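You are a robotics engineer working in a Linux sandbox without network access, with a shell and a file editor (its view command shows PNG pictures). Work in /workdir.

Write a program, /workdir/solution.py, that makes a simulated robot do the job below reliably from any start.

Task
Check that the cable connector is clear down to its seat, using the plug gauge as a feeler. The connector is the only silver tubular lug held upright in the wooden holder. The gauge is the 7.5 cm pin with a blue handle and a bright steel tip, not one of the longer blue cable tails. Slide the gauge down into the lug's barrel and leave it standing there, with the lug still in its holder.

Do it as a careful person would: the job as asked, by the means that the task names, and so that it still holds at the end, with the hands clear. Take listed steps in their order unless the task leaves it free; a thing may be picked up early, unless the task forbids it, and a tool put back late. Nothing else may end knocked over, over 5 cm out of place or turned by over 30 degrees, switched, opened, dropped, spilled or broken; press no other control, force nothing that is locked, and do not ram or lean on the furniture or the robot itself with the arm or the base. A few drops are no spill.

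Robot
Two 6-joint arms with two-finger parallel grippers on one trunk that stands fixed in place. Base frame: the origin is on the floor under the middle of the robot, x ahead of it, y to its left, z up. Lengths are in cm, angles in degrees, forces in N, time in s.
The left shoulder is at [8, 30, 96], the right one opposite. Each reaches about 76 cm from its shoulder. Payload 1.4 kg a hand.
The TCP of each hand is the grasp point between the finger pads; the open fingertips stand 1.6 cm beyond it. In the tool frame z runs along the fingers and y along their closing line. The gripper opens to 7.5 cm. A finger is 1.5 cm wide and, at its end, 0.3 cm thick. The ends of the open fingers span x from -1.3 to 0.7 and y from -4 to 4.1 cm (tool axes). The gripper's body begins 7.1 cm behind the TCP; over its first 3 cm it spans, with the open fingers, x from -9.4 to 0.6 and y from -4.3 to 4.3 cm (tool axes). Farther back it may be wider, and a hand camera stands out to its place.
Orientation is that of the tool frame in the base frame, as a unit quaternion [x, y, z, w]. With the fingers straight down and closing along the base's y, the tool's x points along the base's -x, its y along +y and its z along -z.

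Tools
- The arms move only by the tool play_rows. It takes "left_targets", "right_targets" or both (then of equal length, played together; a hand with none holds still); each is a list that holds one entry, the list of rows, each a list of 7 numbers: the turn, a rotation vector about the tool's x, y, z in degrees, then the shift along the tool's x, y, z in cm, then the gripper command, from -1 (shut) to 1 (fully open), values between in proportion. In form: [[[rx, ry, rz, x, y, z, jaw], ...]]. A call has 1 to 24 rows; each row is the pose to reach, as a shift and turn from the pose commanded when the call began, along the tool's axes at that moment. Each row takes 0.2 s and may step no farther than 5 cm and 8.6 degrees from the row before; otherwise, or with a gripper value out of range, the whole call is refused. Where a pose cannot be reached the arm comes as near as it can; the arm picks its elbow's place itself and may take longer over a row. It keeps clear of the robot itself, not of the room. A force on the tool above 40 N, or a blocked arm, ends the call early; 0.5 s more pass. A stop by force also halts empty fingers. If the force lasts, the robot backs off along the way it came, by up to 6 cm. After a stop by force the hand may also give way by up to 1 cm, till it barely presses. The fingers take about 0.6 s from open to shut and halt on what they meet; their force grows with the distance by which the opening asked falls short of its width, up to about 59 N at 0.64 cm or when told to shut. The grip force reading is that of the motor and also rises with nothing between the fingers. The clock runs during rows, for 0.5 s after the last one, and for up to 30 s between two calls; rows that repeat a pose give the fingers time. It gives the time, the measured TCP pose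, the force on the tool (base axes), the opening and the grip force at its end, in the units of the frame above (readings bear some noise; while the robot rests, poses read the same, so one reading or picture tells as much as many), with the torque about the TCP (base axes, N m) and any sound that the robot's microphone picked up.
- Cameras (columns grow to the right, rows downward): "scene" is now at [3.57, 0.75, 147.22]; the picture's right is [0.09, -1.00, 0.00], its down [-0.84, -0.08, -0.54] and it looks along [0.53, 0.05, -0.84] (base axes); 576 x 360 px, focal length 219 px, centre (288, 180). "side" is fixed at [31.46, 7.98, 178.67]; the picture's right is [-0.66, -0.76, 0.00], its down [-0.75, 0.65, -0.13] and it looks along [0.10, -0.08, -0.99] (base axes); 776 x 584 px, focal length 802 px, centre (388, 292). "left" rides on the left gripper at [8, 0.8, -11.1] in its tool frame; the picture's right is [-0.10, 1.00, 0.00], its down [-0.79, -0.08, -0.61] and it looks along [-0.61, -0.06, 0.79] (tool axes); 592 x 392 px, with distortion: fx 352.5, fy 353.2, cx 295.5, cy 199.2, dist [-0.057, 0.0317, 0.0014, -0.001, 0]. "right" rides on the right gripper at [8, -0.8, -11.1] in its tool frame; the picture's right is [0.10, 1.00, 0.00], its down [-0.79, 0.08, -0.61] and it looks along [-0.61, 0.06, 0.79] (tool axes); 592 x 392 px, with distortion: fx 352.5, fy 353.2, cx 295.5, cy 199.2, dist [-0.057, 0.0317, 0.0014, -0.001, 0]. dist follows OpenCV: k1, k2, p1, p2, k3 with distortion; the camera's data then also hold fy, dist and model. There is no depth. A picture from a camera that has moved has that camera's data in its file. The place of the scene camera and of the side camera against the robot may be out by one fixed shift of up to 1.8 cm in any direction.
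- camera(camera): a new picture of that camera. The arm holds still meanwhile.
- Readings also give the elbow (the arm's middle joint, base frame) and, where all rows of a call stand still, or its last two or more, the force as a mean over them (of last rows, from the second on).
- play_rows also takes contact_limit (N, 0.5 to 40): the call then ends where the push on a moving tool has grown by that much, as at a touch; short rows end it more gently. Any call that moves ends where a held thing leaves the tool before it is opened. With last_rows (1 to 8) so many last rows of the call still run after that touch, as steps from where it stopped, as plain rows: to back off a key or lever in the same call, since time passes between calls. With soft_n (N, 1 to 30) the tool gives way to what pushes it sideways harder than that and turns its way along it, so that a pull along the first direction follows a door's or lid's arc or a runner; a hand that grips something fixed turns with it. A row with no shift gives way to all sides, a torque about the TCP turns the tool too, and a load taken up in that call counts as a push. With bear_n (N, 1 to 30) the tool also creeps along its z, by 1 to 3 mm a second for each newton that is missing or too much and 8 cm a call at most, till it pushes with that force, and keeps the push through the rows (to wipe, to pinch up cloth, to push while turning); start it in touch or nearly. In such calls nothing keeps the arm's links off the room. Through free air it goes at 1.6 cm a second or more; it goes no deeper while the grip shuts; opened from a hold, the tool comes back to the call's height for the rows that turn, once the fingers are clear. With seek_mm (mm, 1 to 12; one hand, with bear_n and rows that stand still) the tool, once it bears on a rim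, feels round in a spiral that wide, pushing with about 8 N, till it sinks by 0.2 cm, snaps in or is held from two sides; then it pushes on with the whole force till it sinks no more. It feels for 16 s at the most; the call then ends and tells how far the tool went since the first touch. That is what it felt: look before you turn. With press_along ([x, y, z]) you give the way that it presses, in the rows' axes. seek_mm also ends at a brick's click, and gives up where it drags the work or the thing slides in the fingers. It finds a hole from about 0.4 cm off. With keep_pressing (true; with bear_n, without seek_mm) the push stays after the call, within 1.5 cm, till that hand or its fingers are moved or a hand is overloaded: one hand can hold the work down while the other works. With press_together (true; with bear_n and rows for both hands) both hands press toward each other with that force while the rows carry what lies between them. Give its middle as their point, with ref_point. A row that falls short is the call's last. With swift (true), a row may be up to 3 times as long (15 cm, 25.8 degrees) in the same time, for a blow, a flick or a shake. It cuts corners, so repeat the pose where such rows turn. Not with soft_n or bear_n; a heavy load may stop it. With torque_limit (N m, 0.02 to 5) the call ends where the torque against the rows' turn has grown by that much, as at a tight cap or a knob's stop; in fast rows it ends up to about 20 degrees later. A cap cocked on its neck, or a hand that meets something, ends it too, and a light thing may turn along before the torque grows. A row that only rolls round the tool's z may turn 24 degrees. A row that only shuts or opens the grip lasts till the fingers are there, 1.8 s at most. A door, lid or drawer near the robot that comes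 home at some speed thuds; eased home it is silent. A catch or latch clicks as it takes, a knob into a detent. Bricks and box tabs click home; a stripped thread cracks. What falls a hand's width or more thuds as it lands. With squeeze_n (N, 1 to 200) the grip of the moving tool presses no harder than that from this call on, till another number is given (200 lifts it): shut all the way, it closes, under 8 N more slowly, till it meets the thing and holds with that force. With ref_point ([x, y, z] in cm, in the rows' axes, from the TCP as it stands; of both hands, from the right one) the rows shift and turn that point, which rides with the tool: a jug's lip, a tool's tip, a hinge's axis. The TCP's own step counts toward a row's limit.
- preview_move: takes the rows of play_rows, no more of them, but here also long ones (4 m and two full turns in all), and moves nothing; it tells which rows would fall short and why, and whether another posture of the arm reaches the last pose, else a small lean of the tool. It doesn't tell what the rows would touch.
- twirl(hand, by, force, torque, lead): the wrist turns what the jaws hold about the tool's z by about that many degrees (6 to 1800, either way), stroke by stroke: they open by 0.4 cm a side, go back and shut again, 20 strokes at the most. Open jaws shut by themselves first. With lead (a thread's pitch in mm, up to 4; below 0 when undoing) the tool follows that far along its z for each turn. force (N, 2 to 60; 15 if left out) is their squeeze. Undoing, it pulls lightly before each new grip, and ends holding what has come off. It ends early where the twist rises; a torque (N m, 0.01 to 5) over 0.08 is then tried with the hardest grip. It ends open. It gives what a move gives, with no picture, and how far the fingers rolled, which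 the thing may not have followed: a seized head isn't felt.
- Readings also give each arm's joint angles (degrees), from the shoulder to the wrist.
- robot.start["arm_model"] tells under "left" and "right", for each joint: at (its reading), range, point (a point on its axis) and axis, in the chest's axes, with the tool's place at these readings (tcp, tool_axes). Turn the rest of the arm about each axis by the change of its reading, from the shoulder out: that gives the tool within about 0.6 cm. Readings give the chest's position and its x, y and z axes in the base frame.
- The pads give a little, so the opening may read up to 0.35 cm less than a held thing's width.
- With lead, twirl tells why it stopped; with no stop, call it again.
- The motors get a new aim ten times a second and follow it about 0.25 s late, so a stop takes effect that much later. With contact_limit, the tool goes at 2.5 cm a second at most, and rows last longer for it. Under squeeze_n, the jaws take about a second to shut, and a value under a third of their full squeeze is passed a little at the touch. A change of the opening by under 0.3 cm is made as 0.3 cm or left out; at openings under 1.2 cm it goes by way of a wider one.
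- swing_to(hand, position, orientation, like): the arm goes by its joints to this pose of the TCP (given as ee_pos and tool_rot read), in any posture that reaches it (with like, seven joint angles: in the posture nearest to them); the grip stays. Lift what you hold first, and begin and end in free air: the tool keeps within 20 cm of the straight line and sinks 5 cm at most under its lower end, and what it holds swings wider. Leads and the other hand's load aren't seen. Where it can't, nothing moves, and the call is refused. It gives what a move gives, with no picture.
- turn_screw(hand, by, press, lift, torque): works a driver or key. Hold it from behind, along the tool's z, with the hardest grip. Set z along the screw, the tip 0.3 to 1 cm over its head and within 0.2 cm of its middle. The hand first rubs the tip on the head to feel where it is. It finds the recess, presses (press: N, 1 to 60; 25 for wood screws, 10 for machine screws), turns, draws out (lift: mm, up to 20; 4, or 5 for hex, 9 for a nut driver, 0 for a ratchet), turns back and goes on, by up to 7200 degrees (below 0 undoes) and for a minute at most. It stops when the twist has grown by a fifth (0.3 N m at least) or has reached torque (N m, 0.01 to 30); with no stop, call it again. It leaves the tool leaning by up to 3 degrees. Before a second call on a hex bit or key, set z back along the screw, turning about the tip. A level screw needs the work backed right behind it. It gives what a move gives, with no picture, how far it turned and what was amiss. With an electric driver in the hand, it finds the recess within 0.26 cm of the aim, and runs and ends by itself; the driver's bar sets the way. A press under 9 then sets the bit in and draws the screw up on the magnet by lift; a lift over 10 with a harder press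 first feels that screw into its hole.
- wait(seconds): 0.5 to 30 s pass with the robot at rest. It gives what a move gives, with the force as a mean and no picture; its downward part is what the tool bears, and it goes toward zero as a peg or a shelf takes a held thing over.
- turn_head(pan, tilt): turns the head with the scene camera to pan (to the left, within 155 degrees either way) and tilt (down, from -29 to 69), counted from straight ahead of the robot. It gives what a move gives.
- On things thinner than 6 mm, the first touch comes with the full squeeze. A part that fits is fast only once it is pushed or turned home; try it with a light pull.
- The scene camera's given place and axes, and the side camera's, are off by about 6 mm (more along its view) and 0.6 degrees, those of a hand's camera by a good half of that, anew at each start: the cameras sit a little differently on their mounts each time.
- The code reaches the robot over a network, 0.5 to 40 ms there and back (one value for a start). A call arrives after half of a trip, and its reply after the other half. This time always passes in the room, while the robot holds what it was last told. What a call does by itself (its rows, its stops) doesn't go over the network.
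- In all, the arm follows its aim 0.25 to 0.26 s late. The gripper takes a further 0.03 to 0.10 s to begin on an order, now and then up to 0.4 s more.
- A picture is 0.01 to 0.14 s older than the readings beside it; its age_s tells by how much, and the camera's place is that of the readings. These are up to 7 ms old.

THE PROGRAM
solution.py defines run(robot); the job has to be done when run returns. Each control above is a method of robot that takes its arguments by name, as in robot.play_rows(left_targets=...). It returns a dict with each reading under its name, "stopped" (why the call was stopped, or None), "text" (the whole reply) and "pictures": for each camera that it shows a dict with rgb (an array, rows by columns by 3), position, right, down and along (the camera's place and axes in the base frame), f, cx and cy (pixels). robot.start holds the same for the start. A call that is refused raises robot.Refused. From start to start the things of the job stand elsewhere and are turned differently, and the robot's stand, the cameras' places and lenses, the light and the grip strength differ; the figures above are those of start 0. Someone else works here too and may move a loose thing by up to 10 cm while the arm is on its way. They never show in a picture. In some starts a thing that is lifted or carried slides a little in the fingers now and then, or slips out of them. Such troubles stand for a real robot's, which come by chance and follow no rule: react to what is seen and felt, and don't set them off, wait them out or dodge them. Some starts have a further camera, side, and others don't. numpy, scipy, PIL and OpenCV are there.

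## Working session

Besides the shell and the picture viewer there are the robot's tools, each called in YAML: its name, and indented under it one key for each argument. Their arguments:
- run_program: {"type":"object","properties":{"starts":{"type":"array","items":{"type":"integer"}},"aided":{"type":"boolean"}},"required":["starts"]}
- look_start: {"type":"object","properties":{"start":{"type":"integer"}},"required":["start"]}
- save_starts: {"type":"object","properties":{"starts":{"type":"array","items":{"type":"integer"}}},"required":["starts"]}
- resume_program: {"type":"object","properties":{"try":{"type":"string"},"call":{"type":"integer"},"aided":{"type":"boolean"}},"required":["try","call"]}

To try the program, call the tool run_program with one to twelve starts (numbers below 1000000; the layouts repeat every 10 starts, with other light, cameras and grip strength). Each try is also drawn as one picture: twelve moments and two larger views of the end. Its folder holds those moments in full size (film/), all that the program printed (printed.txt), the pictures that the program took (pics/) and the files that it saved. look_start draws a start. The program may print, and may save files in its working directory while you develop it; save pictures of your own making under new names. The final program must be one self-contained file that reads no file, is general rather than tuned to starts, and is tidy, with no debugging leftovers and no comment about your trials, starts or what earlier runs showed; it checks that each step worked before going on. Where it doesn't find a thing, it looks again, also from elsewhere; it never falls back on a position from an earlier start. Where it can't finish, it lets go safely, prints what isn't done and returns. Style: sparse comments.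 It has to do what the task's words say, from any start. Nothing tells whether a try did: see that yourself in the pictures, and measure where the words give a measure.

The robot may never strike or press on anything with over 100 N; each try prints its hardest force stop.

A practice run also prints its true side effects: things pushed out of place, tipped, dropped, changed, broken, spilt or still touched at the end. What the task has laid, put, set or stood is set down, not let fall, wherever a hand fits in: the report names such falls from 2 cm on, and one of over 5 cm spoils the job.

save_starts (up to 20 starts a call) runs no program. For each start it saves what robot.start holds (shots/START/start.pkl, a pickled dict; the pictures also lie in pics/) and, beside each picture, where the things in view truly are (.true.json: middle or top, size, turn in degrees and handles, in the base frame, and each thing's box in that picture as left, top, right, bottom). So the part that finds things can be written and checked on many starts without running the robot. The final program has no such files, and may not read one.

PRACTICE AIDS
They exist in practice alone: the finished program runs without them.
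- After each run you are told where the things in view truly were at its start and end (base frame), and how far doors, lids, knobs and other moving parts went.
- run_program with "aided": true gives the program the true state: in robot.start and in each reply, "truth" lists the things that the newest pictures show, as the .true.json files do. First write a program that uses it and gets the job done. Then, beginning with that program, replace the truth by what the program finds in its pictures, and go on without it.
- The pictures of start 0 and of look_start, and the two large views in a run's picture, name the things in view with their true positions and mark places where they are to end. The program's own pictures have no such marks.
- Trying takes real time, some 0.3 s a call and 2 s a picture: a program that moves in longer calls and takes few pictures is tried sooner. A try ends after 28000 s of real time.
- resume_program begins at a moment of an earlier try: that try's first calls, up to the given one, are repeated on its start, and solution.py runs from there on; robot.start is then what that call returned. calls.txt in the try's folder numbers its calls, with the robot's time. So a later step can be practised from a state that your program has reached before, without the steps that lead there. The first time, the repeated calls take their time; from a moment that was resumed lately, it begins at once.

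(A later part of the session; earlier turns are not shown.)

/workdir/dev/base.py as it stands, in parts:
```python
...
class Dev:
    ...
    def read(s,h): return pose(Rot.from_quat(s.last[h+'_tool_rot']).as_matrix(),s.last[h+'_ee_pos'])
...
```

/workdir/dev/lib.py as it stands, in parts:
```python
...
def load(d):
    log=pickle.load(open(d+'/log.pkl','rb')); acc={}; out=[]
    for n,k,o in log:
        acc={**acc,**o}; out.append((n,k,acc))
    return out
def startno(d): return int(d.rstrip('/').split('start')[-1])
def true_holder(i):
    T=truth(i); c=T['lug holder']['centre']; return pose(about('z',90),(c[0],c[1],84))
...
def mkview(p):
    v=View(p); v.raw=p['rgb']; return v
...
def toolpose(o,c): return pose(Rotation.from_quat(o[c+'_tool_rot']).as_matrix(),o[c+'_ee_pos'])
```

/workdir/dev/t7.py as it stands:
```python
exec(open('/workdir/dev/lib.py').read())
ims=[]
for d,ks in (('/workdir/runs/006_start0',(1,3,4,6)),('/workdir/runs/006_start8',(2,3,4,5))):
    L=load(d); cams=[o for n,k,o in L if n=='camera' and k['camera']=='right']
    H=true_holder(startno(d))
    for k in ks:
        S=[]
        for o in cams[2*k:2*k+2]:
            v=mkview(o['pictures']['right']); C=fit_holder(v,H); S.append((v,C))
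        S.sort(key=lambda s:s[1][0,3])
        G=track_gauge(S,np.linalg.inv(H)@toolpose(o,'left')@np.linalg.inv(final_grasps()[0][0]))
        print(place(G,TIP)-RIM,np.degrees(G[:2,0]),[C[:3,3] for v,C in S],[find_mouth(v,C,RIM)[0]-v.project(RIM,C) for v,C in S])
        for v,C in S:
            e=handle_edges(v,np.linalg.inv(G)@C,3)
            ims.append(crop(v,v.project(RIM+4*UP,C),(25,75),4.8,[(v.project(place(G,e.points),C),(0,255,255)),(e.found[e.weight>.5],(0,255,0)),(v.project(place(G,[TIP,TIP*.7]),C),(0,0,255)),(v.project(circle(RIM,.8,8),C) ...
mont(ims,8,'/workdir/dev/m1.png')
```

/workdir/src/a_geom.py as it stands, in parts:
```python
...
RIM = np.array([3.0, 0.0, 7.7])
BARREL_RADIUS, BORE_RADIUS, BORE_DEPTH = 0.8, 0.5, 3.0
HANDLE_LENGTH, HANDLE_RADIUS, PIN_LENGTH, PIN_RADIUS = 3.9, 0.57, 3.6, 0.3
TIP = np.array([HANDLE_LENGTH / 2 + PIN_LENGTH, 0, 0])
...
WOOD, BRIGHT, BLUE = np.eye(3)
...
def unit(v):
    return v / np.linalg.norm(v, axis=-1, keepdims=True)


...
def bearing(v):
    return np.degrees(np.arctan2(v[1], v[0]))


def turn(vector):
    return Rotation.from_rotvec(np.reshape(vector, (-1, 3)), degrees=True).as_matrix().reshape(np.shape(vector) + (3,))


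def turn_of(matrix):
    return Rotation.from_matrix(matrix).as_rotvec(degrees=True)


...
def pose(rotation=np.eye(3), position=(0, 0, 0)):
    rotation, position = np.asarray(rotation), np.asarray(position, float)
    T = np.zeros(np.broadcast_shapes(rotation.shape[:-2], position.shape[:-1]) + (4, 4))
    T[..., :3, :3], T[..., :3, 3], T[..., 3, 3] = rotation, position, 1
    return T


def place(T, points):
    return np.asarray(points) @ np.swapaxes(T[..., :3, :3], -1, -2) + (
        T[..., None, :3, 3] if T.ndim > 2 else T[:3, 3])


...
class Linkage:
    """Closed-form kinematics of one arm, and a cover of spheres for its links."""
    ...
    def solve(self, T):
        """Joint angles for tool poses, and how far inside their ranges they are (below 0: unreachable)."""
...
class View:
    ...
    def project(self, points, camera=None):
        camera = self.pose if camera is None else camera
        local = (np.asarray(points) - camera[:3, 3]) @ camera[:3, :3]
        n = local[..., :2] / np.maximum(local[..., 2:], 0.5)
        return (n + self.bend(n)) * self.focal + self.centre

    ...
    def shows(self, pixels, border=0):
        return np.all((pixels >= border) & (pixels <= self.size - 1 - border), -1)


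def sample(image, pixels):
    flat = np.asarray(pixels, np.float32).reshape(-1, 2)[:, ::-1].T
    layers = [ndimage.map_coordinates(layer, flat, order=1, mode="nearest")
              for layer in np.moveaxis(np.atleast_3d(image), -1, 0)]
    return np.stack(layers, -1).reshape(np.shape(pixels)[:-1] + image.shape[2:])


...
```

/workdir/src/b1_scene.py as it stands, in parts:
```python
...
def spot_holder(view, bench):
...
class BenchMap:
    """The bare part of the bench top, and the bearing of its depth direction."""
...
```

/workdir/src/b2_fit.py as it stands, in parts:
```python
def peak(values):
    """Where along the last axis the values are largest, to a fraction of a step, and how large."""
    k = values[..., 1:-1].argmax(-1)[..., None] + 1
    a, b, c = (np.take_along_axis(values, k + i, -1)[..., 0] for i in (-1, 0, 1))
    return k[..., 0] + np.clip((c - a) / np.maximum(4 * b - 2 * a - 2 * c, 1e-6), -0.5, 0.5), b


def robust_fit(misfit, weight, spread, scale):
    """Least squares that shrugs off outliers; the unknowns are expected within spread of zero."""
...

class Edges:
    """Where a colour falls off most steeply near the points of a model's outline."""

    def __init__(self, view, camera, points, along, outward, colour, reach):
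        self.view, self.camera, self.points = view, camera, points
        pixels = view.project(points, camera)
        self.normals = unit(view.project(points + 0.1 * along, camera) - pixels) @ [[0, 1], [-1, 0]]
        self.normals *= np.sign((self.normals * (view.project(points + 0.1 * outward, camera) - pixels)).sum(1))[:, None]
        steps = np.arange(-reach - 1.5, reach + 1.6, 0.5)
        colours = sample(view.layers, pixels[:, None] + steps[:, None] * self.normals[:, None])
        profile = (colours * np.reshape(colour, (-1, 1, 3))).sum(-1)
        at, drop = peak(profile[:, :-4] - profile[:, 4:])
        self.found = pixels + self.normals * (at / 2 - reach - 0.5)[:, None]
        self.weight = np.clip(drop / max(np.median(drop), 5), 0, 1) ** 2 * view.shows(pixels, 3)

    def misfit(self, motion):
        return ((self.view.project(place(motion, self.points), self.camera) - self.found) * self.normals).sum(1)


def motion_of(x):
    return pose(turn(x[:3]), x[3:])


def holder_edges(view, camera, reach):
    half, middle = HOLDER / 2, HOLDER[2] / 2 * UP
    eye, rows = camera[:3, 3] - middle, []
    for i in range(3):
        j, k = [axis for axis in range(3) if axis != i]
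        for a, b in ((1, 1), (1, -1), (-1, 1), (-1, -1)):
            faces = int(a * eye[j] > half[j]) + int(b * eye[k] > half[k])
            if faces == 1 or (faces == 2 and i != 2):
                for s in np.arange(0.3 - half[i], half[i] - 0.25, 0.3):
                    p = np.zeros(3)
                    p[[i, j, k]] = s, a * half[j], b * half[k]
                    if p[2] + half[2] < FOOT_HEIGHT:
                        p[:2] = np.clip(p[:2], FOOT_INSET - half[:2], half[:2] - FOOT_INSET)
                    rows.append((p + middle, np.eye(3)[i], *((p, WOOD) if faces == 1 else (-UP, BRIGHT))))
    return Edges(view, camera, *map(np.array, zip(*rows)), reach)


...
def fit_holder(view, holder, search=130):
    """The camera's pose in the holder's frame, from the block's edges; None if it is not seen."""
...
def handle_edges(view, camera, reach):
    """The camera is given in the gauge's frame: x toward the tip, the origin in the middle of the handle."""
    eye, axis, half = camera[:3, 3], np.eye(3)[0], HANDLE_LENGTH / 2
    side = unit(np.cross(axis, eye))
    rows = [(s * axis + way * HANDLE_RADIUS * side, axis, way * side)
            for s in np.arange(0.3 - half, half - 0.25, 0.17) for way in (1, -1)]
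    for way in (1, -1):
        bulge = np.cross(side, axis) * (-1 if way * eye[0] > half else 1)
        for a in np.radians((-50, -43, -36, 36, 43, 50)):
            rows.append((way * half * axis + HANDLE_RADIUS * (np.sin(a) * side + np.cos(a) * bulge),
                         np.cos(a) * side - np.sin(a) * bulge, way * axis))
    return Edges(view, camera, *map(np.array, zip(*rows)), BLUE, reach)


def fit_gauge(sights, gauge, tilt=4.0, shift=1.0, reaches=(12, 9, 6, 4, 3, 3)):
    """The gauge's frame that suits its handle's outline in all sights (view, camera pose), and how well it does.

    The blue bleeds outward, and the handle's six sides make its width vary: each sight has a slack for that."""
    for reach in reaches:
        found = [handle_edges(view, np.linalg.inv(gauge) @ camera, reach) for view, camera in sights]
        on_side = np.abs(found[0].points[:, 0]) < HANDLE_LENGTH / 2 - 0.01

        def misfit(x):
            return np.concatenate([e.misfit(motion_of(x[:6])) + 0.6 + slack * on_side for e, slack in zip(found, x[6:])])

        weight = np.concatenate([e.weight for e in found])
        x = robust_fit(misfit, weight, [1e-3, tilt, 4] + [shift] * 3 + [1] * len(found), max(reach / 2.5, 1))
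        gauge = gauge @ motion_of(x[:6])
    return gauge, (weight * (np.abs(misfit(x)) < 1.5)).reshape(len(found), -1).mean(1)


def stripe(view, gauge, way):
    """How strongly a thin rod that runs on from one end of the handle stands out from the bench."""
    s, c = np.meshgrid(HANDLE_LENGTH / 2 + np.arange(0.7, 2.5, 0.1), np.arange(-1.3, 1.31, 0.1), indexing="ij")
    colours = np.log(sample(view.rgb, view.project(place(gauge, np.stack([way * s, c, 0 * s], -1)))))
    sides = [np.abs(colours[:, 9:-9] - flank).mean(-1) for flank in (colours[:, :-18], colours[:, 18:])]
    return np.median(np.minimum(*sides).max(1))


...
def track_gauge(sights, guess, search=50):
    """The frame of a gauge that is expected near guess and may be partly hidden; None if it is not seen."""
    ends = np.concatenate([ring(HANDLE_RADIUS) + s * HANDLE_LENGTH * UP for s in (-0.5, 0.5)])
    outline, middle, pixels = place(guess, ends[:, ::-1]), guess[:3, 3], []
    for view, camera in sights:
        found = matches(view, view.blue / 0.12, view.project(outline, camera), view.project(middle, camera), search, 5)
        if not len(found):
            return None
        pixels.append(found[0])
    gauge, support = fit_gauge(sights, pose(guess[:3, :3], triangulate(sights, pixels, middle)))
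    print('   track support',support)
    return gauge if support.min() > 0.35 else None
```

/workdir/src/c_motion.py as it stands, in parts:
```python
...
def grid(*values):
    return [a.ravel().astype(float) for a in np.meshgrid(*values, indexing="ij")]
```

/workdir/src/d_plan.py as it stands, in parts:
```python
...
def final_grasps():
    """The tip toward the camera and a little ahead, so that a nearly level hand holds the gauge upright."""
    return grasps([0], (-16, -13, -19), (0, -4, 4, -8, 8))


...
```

View /workdir/dev/m1.png

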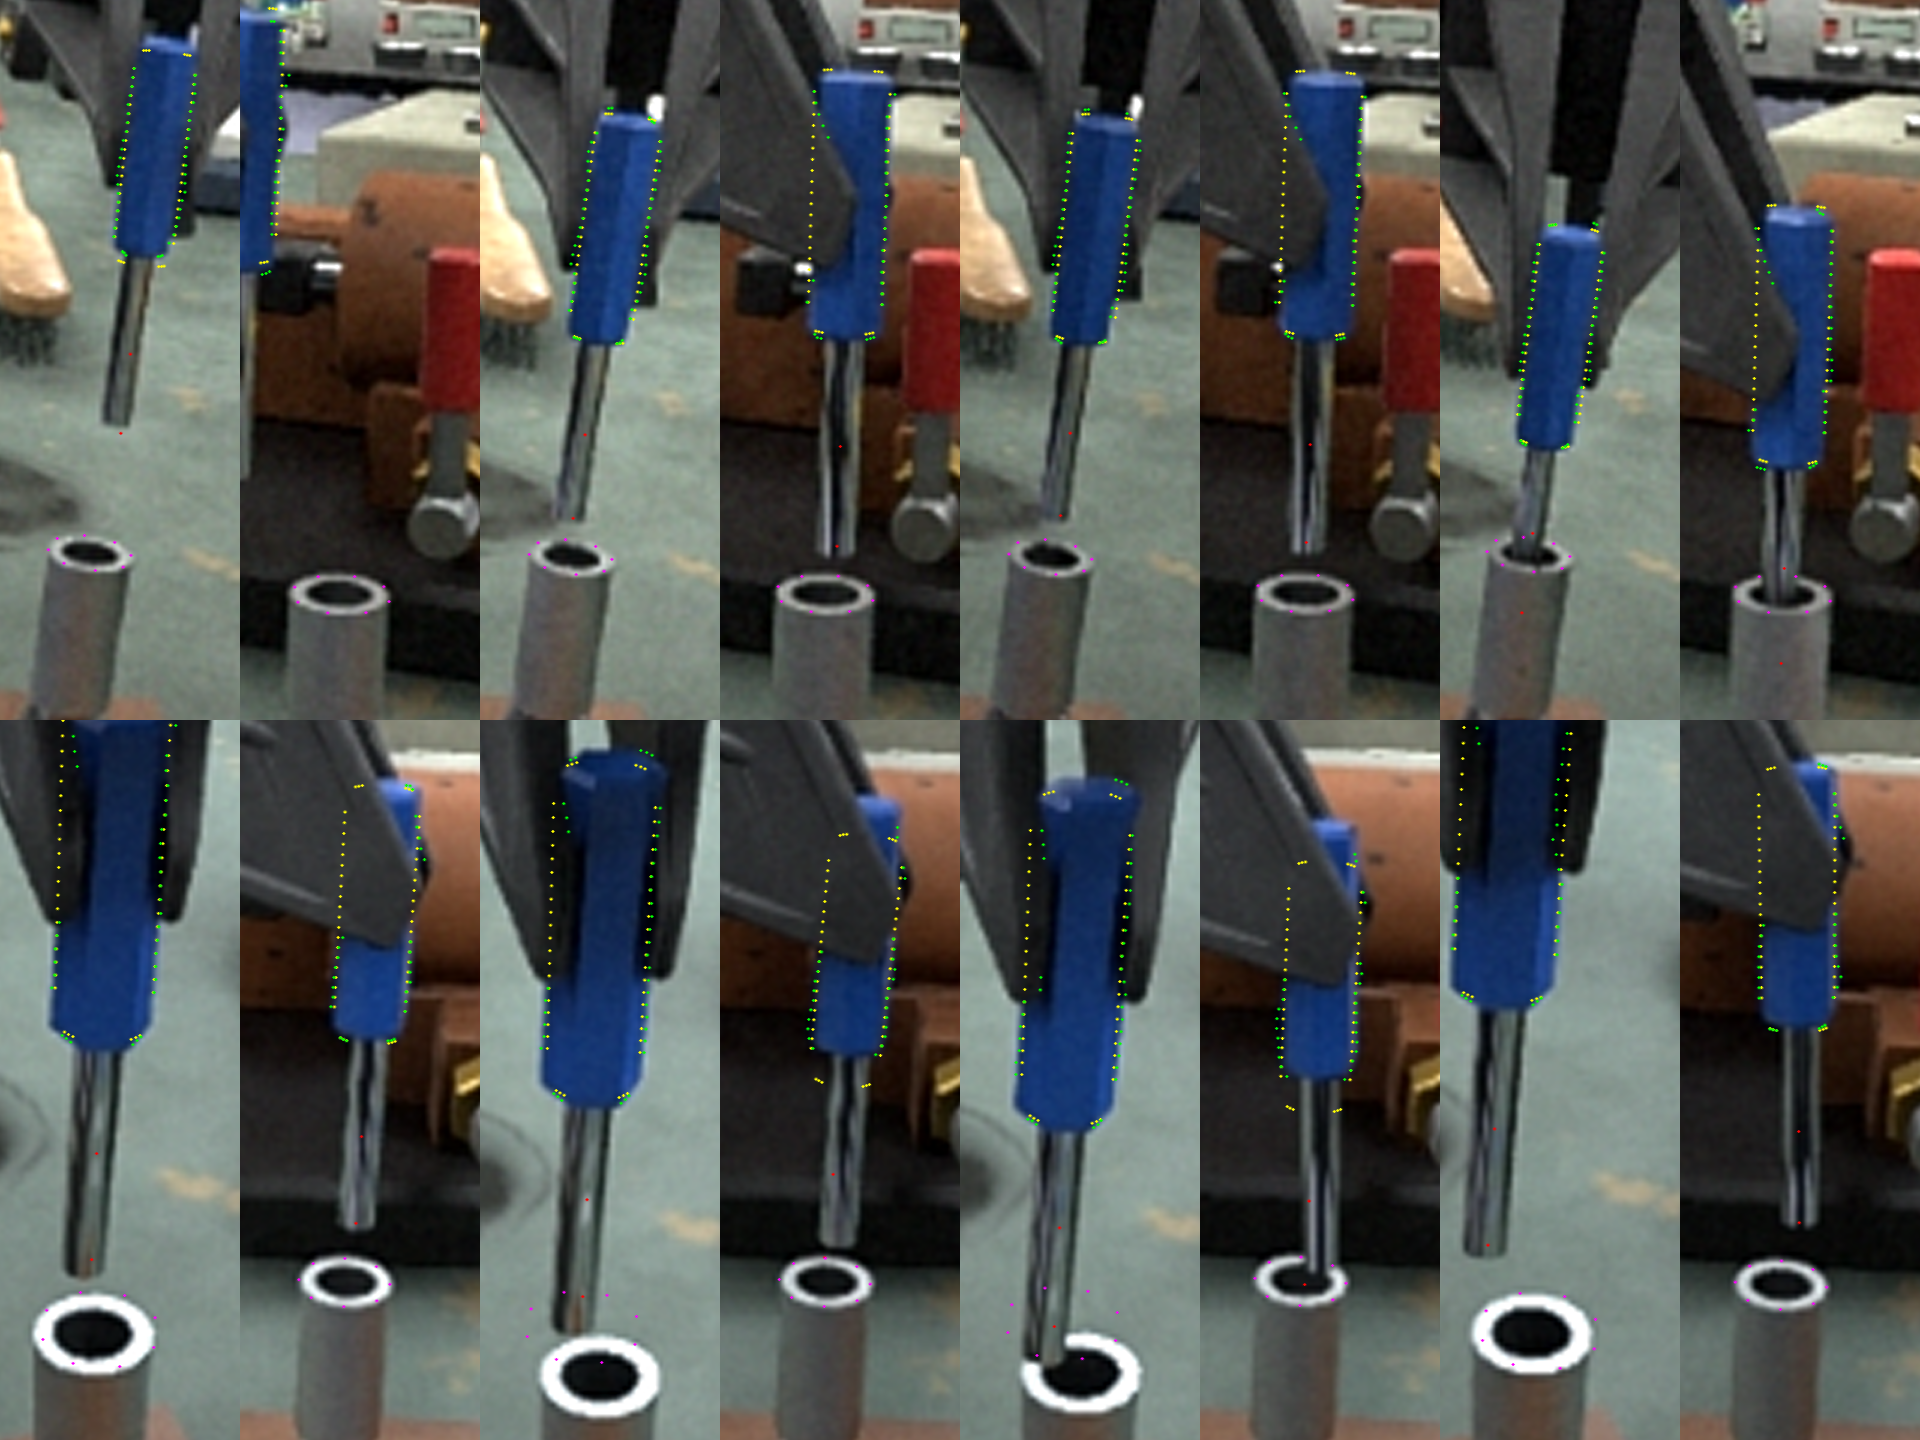

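```bash
cd /workdir && cat >> dev/lib.py <<'E'
def aims(L,hand):
    """(aim, reading, reply) after each play_rows of that hand"""
    aim=toolpose(L[0][2],hand); out=[]
    for n,k,o in L:
        if n=='play_rows' and hand+'_targets' in k:
            r=np.array(k[hand+'_targets'][0][-1]); aim=aim@pose(turn(r[:3]),r[3:6])
            if o['stopped']: aim=toolpose(o,hand)
            out.append((aim,toolpose(o,hand),o))
    return out
E
cat > dev/t8.py <<'E'
exec(open('/workdir/dev/lib.py').read())
for d in sys.argv[1:]:
    L=load(d); K=Linkage(L[0][2]['arm_model']['left'],np.array(L[0][2]['chest position']))
    A=aims(L,'left'); print(A[-1][2]['left_joint angles'],A[-1][2]['left_ee_pos'],A[-1][2]['left_tool_rot'])
    qa=np.array([K.solve(a)[0] for a,_,_ in A]); qm=np.array([K.solve(b)[0] for _,b,_ in A])
    for i in range(len(A)-36,len(A)): print('e',qa[i]-qm[i],'dq',qm[i]-qm[i-1],'da',qa[i]-qa[i-1])
E
python dev/t8.py runs/006_start0
```

```text
[15.1, 44.3, 0.0, 67.0, 43.0, 20.1, -73.2] [52.21, 2.83, 95.66] [0.648, 0.484, -0.4, 0.43]
e [ 0.18  0.36  1.37 -0.47 -1.21  0.32] dq [-0.03  0.03 -0.04 -0.18  0.16 -0.01] da [-0.  0.  0. -0.  0.  0.]
e [ 0.16 -0.27 -0.16  0.31 -0.65  0.48] dq [ 0.24 -0.68 -7.75  9.74 -0.54  0.07] da [ 0.22 -1.3  -9.27 10.52  0.02  0.23]
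e [-0.11 -2.35  2.99 -1.63 -0.64 -0.65] dq [  5.86  11.63 -26.61 -12.62 -87.81  -2.69] da [  5.58   9.56 -23.46 -14.55 -87.8   -3.82]
e [-0.18 -0.86  0.64  0.18  0.56  0.22] dq [ -1.16  -8.67  12.01 -13.02   1.29  -1.48] da [ -1.23  -7.18   9.66 -11.21   2.49  -0.62]
e [-0.19 -0.41 -0.35  0.63  0.58  0.3 ] dq [-0.1   0.04  1.06  0.14  1.17  0.35] da [-0.11  0.49  0.07  0.6   1.19  0.44]
e [-0.19  0.38 -0.7   0.43  0.31  0.45] dq [-0.01 -0.29 -0.73  0.76  0.28  0.  ] da [-0.01  0.49 -1.08  0.56  0.01  0.14]
e [-0.18 -1.   -0.15  0.13  0.29 -0.24] dq [-2.38  0.25  3.53 -7.48  0.86 -5.57] da [-2.38 -1.13  4.09 -7.78  0.84 -6.26]
e [-0.13 -1.5   0.37 -0.95  0.19 -0.77] dq [-0.01 -0.72 -0.77  1.41  0.04  0.15] da [ 0.04 -1.22 -0.25  0.34 -0.07 -0.38]
e [-0.12 -0.81 -0.    0.25 -0.04  0.18] dq [ 0.04 -1.23  0.99 -2.32  0.12 -1.48] da [ 0.05 -0.54  0.61 -1.13 -0.11 -0.53]
e [-0.01 -0.64 -0.4  -0.11 -0.66 -0.13] dq [ 0.16 -0.45  3.71 -3.52 -0.55 -1.26] da [ 0.27 -0.28  3.3  -3.88 -1.17 -1.57]
e [ 0.07 -0.36 -0.87  0.23 -0.88 -0.2 ] dq [ 0.03 -0.17  0.26 -1.06 -0.42 -0.52] da [ 0.11  0.1  -0.21 -0.72 -0.64 -0.58]
e [ 0.03 -0.28 -0.67  0.58 -0.21  0.36] dq [ 0.04 -0.14 -0.28  0.82  0.11  1.19] da [-0.   -0.06 -0.07  1.17  0.78  1.75]
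e [ 0.14 -0.31 -0.35  0.58  0.24  0.52] dq [-0.17  0.09 -0.11  0.29  0.23  0.31] da [-0.06  0.06  0.21  0.28  0.68  0.47]
e [ 0.06 -0.45  0.24  0.04  0.28  0.16] dq [ 0.18  0.12 -0.27  0.53  0.4   0.51] da [ 0.11 -0.02  0.31 -0.02  0.45  0.15]
e [ 0.07  0.04 -0.97  1.25  0.23  0.55] dq [-0.02  0.02  0.99 -0.92  0.01 -0.55] da [-0.02  0.5  -0.22  0.29 -0.04 -0.16]
e [ 0.06  0.5  -0.94  0.6   0.23  0.33] dq [ 0.01 -0.03 -1.04  1.55 -0.08  0.41] da [ 0.01  0.43 -1.01  0.91 -0.07  0.19]
e [ 0.05  0.56 -0.08 -0.44  0.21 -0.09] dq [ 0.01  0.4  -0.82  0.39  0.02  0.2 ] da [-0.    0.45  0.05 -0.65  0.   -0.22]
e [ 0.04  0.1   0.55 -0.81  0.18  0.1 ] dq [-0.02  0.21  3.35 -3.81 -0.02 -0.41] da [-0.04 -0.25  3.98 -4.19 -0.05 -0.22]
e [ 0.08 -0.6   1.47 -1.84  0.16 -0.29] dq [-0.05  0.11  0.02  0.25 -0.01  0.42] da [-0.   -0.59  0.94 -0.78 -0.04  0.02]
e [ 0.03 -1.25  1.33 -1.52  0.12 -0.54] dq [ 0.09 -0.03  1.03 -1.34  0.02 -0.15] da [ 0.04 -0.68  0.9  -1.02 -0.02 -0.39]
e [-0.03 -1.07  0.32 -0.44  0.12  0.09] dq [-0.18 -0.22  1.06 -0.24  1.03  0.65] da [-0.25 -0.04  0.04  0.84  1.03  1.28]
e [-0.04 -0.74 -0.68  0.57  0.09  0.82] dq [-0.05 -0.13 -0.03  0.07  0.03 -0.1 ] da [-0.05  0.19 -1.03  1.08 -0.    0.63]
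e [-0.04 -0.37 -0.49  0.57  0.1   0.31] dq [ 0.01 -0.04 -1.2   1.02 -0.04  1.25] da [-0.    0.33 -1.01  1.02 -0.03  0.73]
e [-0.06 -0.23 -0.1   0.42  0.14  0.66] dq [ 0.02 -0.07  0.28 -0.59 -0.04 -0.35] da [ 0.    0.08  0.67 -0.74 -0.    0.  ]
e [-0.02 -0.16  0.12 -0.04  0.1   0.57] dq [-0.04  0.02  0.42 -0.28  0.04  0.09] da [ 0.    0.09  0.65 -0.73  0.    0.  ]
e [-0.04  0.01  0.14 -0.02  0.12  0.71] dq [ 0.03 -0.02  0.52 -0.67 -0.03 -0.1 ] da [ 0.02  0.14  0.55 -0.65 -0.01  0.04]
e [-0.04 -0.14  0.23 -0.44  0.13  0.48] dq [ 0.01  0.27  0.49 -0.28 -0.01  0.23] da [ 0.    0.13  0.58 -0.7  -0.    0.  ]
e [-0.05  0.02  0.33 -0.43  0.09  0.33] dq [ 0.    0.06  0.31 -0.65  0.04  0.14] da [-0.    0.23  0.41 -0.65  0.   -0.01]
e [-0.09  0.11  0.48 -0.5   0.12  0.43] dq [ 0.02  0.    0.51 -0.7  -0.03 -0.12] da [-0.01  0.08  0.66 -0.77  0.01 -0.03]
e [-0.05  0.14  0.41 -0.43  0.16  0.4 ] dq [-0.07  0.03  0.77 -0.89 -0.02 -0.03] da [-0.03  0.07  0.7  -0.81  0.02 -0.05]
e [-0.01  0.25  0.51 -0.46  0.04  0.42] dq [-0.02  0.05  0.42 -0.6   0.11  0.03] da [ 0.02  0.16  0.52 -0.64 -0.01  0.04]
e [-0.06  0.23  0.75 -0.78  0.07  0.32] dq [ 0.07  0.14  0.35 -0.36 -0.04  0.15] da [ 0.02  0.12  0.59 -0.67 -0.01  0.04]
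e [0.01 0.48 0.53 0.01 0.52 0.81] dq [-0.09 -0.13  0.83 -1.56 -0.44 -0.54] da [-0.02  0.12  0.61 -0.77  0.01 -0.05]
e [-0.07  0.38  1.16 -0.4   1.17  0.36] dq [ 0.08  0.28 -0.13 -0.27 -0.65  0.45] da [ 0.    0.18  0.49 -0.67 -0.    0.  ]
e [-0.08  0.39  0.73 -0.43  1.03  0.18] dq [ 0.02 -0.01  0.42  0.03  0.14  0.18] da [ 0.  0. -0.  0. -0.  0.]
e [ 0.17  0.81 -0.62  0.49 -0.35  0.45] dq [ 5.55 -0.2  -3.11 16.13 -1.66 13.45] da [ 5.81  0.22 -4.47 17.05 -3.04 13.73]
```

```bash
cd /workdir && ls runs/006_start0/film | head -30 | tr '\n' ' '; tail -3 runs/006_start0/calls.txt | cut -c1-200; cat > dev/t9.py <<'E'
exec(open('/workdir/dev/lib.py').read())
for d in sys.argv[1:]:
    L=load(d); H=true_holder(startno(d))
    for n,k,o in L:
        if n!='camera': continue
        c=k['camera']; v=mkview(o['pictures'][c])
        if c=='scene':
            h=spot_holder(v,84); print('scene',h[:3,3]-H[:3,3],bearing(h[:3,0]),BenchMap(v,84).yaw); continue
        C=fit_holder(v,H,80)
        if C is None: continue
        W=H@C; tool=toolpose(o,c); tt=W@np.linalg.inv(v.pose)@tool
        print(c,'rot',turn_of(tool[:3,:3].T@tt[:3,:3]),'cam',W[:3,3]-v.pose[:3,3],'tcp',tt[:3,3]-tool[:3,3],'back',place(tt,[0,0,-12])-place(tool,[0,0,-12]))
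E
python dev/t9.py runs/006_start0 | head -8;  python dev/t9.py runs/006_start8 | head -5; head -3 runs/006_start8/printed.txt
```

```text
00_0s.png 01_7s.png 02_18s.png 03_34s.png 04_45s.png 05_58s.png 06_64s.png 07_74s.png 08_84s.png 09_95s.png 10_106s.png 11_115s.png 119 112.2 s camera
120 115.0 s play_rows
121 115.0 s camera
scene [0.42 1.01 0.  ] 86.74749755859375 -0.0
left rot [-0.54  6.27 -2.2 ] cam [0.77 1.31 0.11] tcp [ 0.49  2.   -1.24] back [ 1.38  1.25 -0.62]
left rot [-2.22  6.99 -3.2 ] cam [ 0.28 -0.79  1.71] tcp [-0.46  0.46  0.53] back [ 0.72 -0.51  0.74]
right rot [ 2.94  0.22 -1.8 ] cam [-0.42  0.18  0.64] tcp [-0.11  0.11  0.56] back [-0.71  0.26  0.57]
right rot [-0.   -2.88  0.4 ] cam [-0.55  0.77  0.29] tcp [-0.33  0.75  0.95] back [-0.81  0.66  0.59]
right rot [ 0.31 -2.8   0.55] cam [-0.57  0.92  0.35] tcp [-0.33  0.82  0.99] back [-0.81  0.8   0.65]
right rot [ 2.75  0.16 -1.9 ] cam [-0.37  0.25  0.65] tcp [-0.11  0.19  0.58] back [-0.68  0.32  0.58]
right rot [ 2.63  0.16 -1.96] cam [-0.33  0.26  0.65] tcp [-0.1   0.21  0.58] back [-0.64  0.33  0.58]
scene [-0.02 -1.59  0.  ] 89.94972229003906 -0.0
left rot [-0.14 -5.13  0.76] cam [-0.64 -0.58 -0.64] tcp [-0.22 -1.01  0.42] back [-1.01 -0.43 -0.02]
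left rot [ 0.19 -5.33  0.67] cam [-1.17  0.16 -0.41] tcp [-0.4  -0.11  0.57] back [-1.46  0.11  0.29]
right rot [0.99 2.04 3.51] cam [-1.12  0.28  0.49] tcp [-0.57 -0.18  0.1 ] back [-0.61  0.27  0.24]
right rot [1.47 0.28 2.59] cam [0.11 0.08 0.32] tcp [ 0.1  -0.56  0.25] back [ 0.16 -0.26  0.28]
   mouths [np.float32(1.8082919), np.float32(0.029115677)]
   holder [47.22  0.51 83.58] rough [46.98 -2.09 84.  ]
   insertion left 8.28 -100.0 1.832151448077397 [ 0. 70.] [31. 38.] [30. 23.] [2.45 1.52]
```

```bash
cd /workdir && python - <<'E'
s=open('/workdir/src/b2_fit.py').read()
a=s.index("class Edges"); b=s.index("def motion_of")
s=s[:a]+'''class Outline:
    """Points on lines of a model, and where a picture shows these lines to be."""

    def __init__(self, view, camera, points, along, outward):
        self.view, self.camera, self.points = view, camera, points
        self.found = view.project(points, camera)
        normals = unit(view.project(points + 0.1 * along, camera) - self.found) @ [[0, 1], [-1, 0]]
        self.scale = (normals * (view.project(points + 0.1 * outward, camera) - self.found)).sum(1) / 0.1
        self.normals = normals * np.sign(self.scale)[:, None]
        self.weight = 1.0 * view.shows(self.found, 3)

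    def across(self, image, steps):
        return sample(image, self.found[:, None] + steps[:, None] * self.normals[:, None])

    def seek_edges(self, colour, reach):
        """Each point goes to where the colour falls off most steeply."""
        steps = np.arange(-reach - 1.5, reach + 1.6, 0.5)
        profile = (self.across(self.view.layers, steps) * np.reshape(colour, (-1, 1, 3))).sum(-1)
        at, drop = peak(profile[:, :-4] - profile[:, 4:])
        self.found += self.normals * (at / 2 - reach - 0.5)[:, None]
        self.weight *= np.clip(drop / max(np.median(drop), 5), 0, 1) ** 2
        return self

    def seek_rod(self, radius):
        """The points go together to the middle between two long edges, whatever the colours there."""
        count = len(self.points)
        profile = np.log(self.across(self.view.rgb, np.arange(-16.75, 16.76, 0.25)) + 15)
        change = ndimage.uniform_filter1d(profile[:, 6:] - profile[:, :-6], 5, axis=0)
        strength = np.sqrt(np.linalg.norm(change, axis=-1))
        first, last = grid(np.arange(-2.5, 2.6, 0.25), np.arange(-7, 7.1, 0.25))
        offsets = np.linspace(first, last, count, axis=1)
        sides = [sample(strength, np.stack(np.broadcast_arrays(
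            4 * (offsets + way * radius * np.abs(self.scale) + 16), np.arange(count)), -1)) for way in (1, -1)]
        score = (sides[0] + sides[1] + np.minimum(*sides)).mean(1)
        self.score=score.max()
        self.found += self.normals * offsets[score.argmax(), :, None]
        return self

    def misfit(self, motion):
        return ((self.view.project(place(motion, self.points), self.camera) - self.found) * self.normals).sum(1)


'''+s[b:]
s=s.replace("    return Edges(view, camera, *map(np.array, zip(*rows)), reach)","""    *lines, colours = map(np.array, zip(*rows))
    return Outline(view, camera, *lines).seek_edges(colours, reach)""")
s=s.replace("return Edges(view, camera, *map(np.array, zip(*rows)), BLUE, reach)","return Outline(view, camera, *map(np.array, zip(*rows))).seek_edges(BLUE, reach)")
a=s.index("def fit_gauge"); b=s.index("def stripe")
s=s[:a]+'''def pin_middle(view, camera, length):
    axis = np.eye(3)[0]
    points = np.outer(HANDLE_LENGTH / 2 + np.arange(0.4, length - 0.2, 0.1), axis)
    return Outline(view, camera, points, axis, unit(np.cross(axis, camera[:3, 3]))).seek_rod(PIN_RADIUS)


def fit_gauge(sights, gauge, reaches=(12, 9, 6, 4, 3, 3), tilt=4.0, pin=0.0):
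    """The gauge's frame that suits all sights (view, camera pose), and how much of the handle each one shows.

    The blue bleeds outward, and the handle's six sides make its width vary: each sight has a slack for that."""
    for reach in reaches:
        local = [(view, np.linalg.inv(gauge) @ camera) for view, camera in sights]
        handles = [handle_edges(*sight, reach) for sight in local]
        pins = [pin_middle(*sight, pin) for sight in local if pin > 1.5]
        on_side = np.abs(handles[0].points[:, 0]) < HANDLE_LENGTH / 2 - 0.01

        def misfit(x):
            motion = motion_of(x[:6])
            return np.concatenate([h.misfit(motion) + 0.6 + slack * on_side for h, slack in zip(handles, x[6:])]
                                  + [p.misfit(motion) for p in pins])

        weight = np.concatenate([h.weight for h in handles] + [2 * p.weight for p in pins])
        x = robust_fit(misfit, weight, [1e-3, tilt, 4] + [1] * (3 + len(sights)), max(reach / 2.5, 1))
        gauge = gauge @ motion_of(x[:6])
    agreeing = weight * (np.abs(misfit(x)) < 1.5)
    return gauge, agreeing[:len(sights) * len(on_side)].reshape(len(sights), -1).mean(1)


'''+s[b:]
s=s.replace('''    print('   track support',support)
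    return gauge if support.min() > 0.35 else None
''','''    if support.min() < 0.3:
        return None
    bare = place(gauge, TIP)[2] - RIM[2] + PIN_LENGTH - 0.3
    return fit_gauge(sights, gauge, (3, 3), pin=min(bare, PIN_LENGTH))[0]
''')
open('/workdir/src/b2_fit.py','w').write(s)
E
sed -i 's/3.9, 0.57, 3.6, 0.3$/3.9, 0.57, 3.6, 0.27/' src/a_geom.py
cat >> dev/t7.py <<'E'
L=load('/workdir/runs/006_start0'); cams=[o for n,k,o in L if n=='camera' and k['camera']=='right']; H=true_holder(0)
for k in (2,3,4):
    S=[(v,fit_holder(v,H)) for v in [mkview(o['pictures']['right']) for o in cams[2*k:2*k+2]]]
    G=track_gauge(S,np.linalg.inv(H)@toolpose(cams[2*k],'left')@np.linalg.inv(final_grasps()[0][0]))
    for v,C in S:
        sc=[]
        for PIN_RADIUS in (.22,.24,.26,.28,.3,.32): sc.append(pin_middle(v,np.linalg.inv(G)@C,3.6).score)
        print(np.array(sc))
E
python dev/t7.py
```

```text
[ 2.12 -0.56  1.66] [0.43 0.05] [array([-26.17,   5.49,  20.65]), array([-3.51, 24.73, 18.57])] [array([ 0.  , -0.25]), array([0.75, 0.25])]
[-0.26  0.17  0.9 ] [-1.02  1.61] [array([-26.2 ,   5.34,  20.65]), array([-3.68, 24.73, 18.32])] [array([0.  , 0.25]), array([0.25, 0.  ])]
[-0.03  0.06  0.85] [-0.29  0.55] [array([-26.17,   5.34,  20.63]), array([-3.55, 24.78, 18.39])] [array([0., 0.]), array([0.25, 0.  ])]
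[ 0.03  0.07 -1.24] [-0.42  1.4 ] [array([-26.23,   5.19,  20.64]), array([-3.63, 24.73, 18.36])] [array([-0.5,  0. ]), array([-0.75, -0.5 ])]
[-0.17  0.32  1.32] [0.21 0.84] [array([-13.34,   6.38,  22.45]), array([ 3.41, 25.4 , 23.46])] [array([ 1., -1.]), array([-0.25,  0.  ])]
[-0.19  0.19  0.52] [0.16 0.76] [array([-14.08,   6.53,  22.47]), array([ 3.42, 25.41, 23.44])] [array([2.25, 2.5 ]), array([-0.25,  0.  ])]
[-0.4   0.37  0.08] [-3.74  2.66] [array([-14.05,   6.47,  22.5 ]), array([ 3.48, 25.35, 23.47])] [array([2.5 , 3.25]), array([0.25, 0.  ])]
[-0.28  0.91  1.76] [-4.06  2.56] [array([-13.13,   6.52,  22.28]), array([ 3.54, 25.34, 23.42])] [array([ 1.25, -0.75]), array([0., 0.])]
[2.29 2.45 2.67 2.75 2.69 2.55]
[2.81 2.84 2.71 2.45 2.61 2.69]
[2.95 2.92 2.73 2.59 2.8  2.87]
[2.2  2.41 2.62 2.68 2.63 2.47]
[2.03 2.37 2.56 2.61 2.56 2.4 ]
[2.8  2.76 2.6  2.57 2.67 2.7 ]
```

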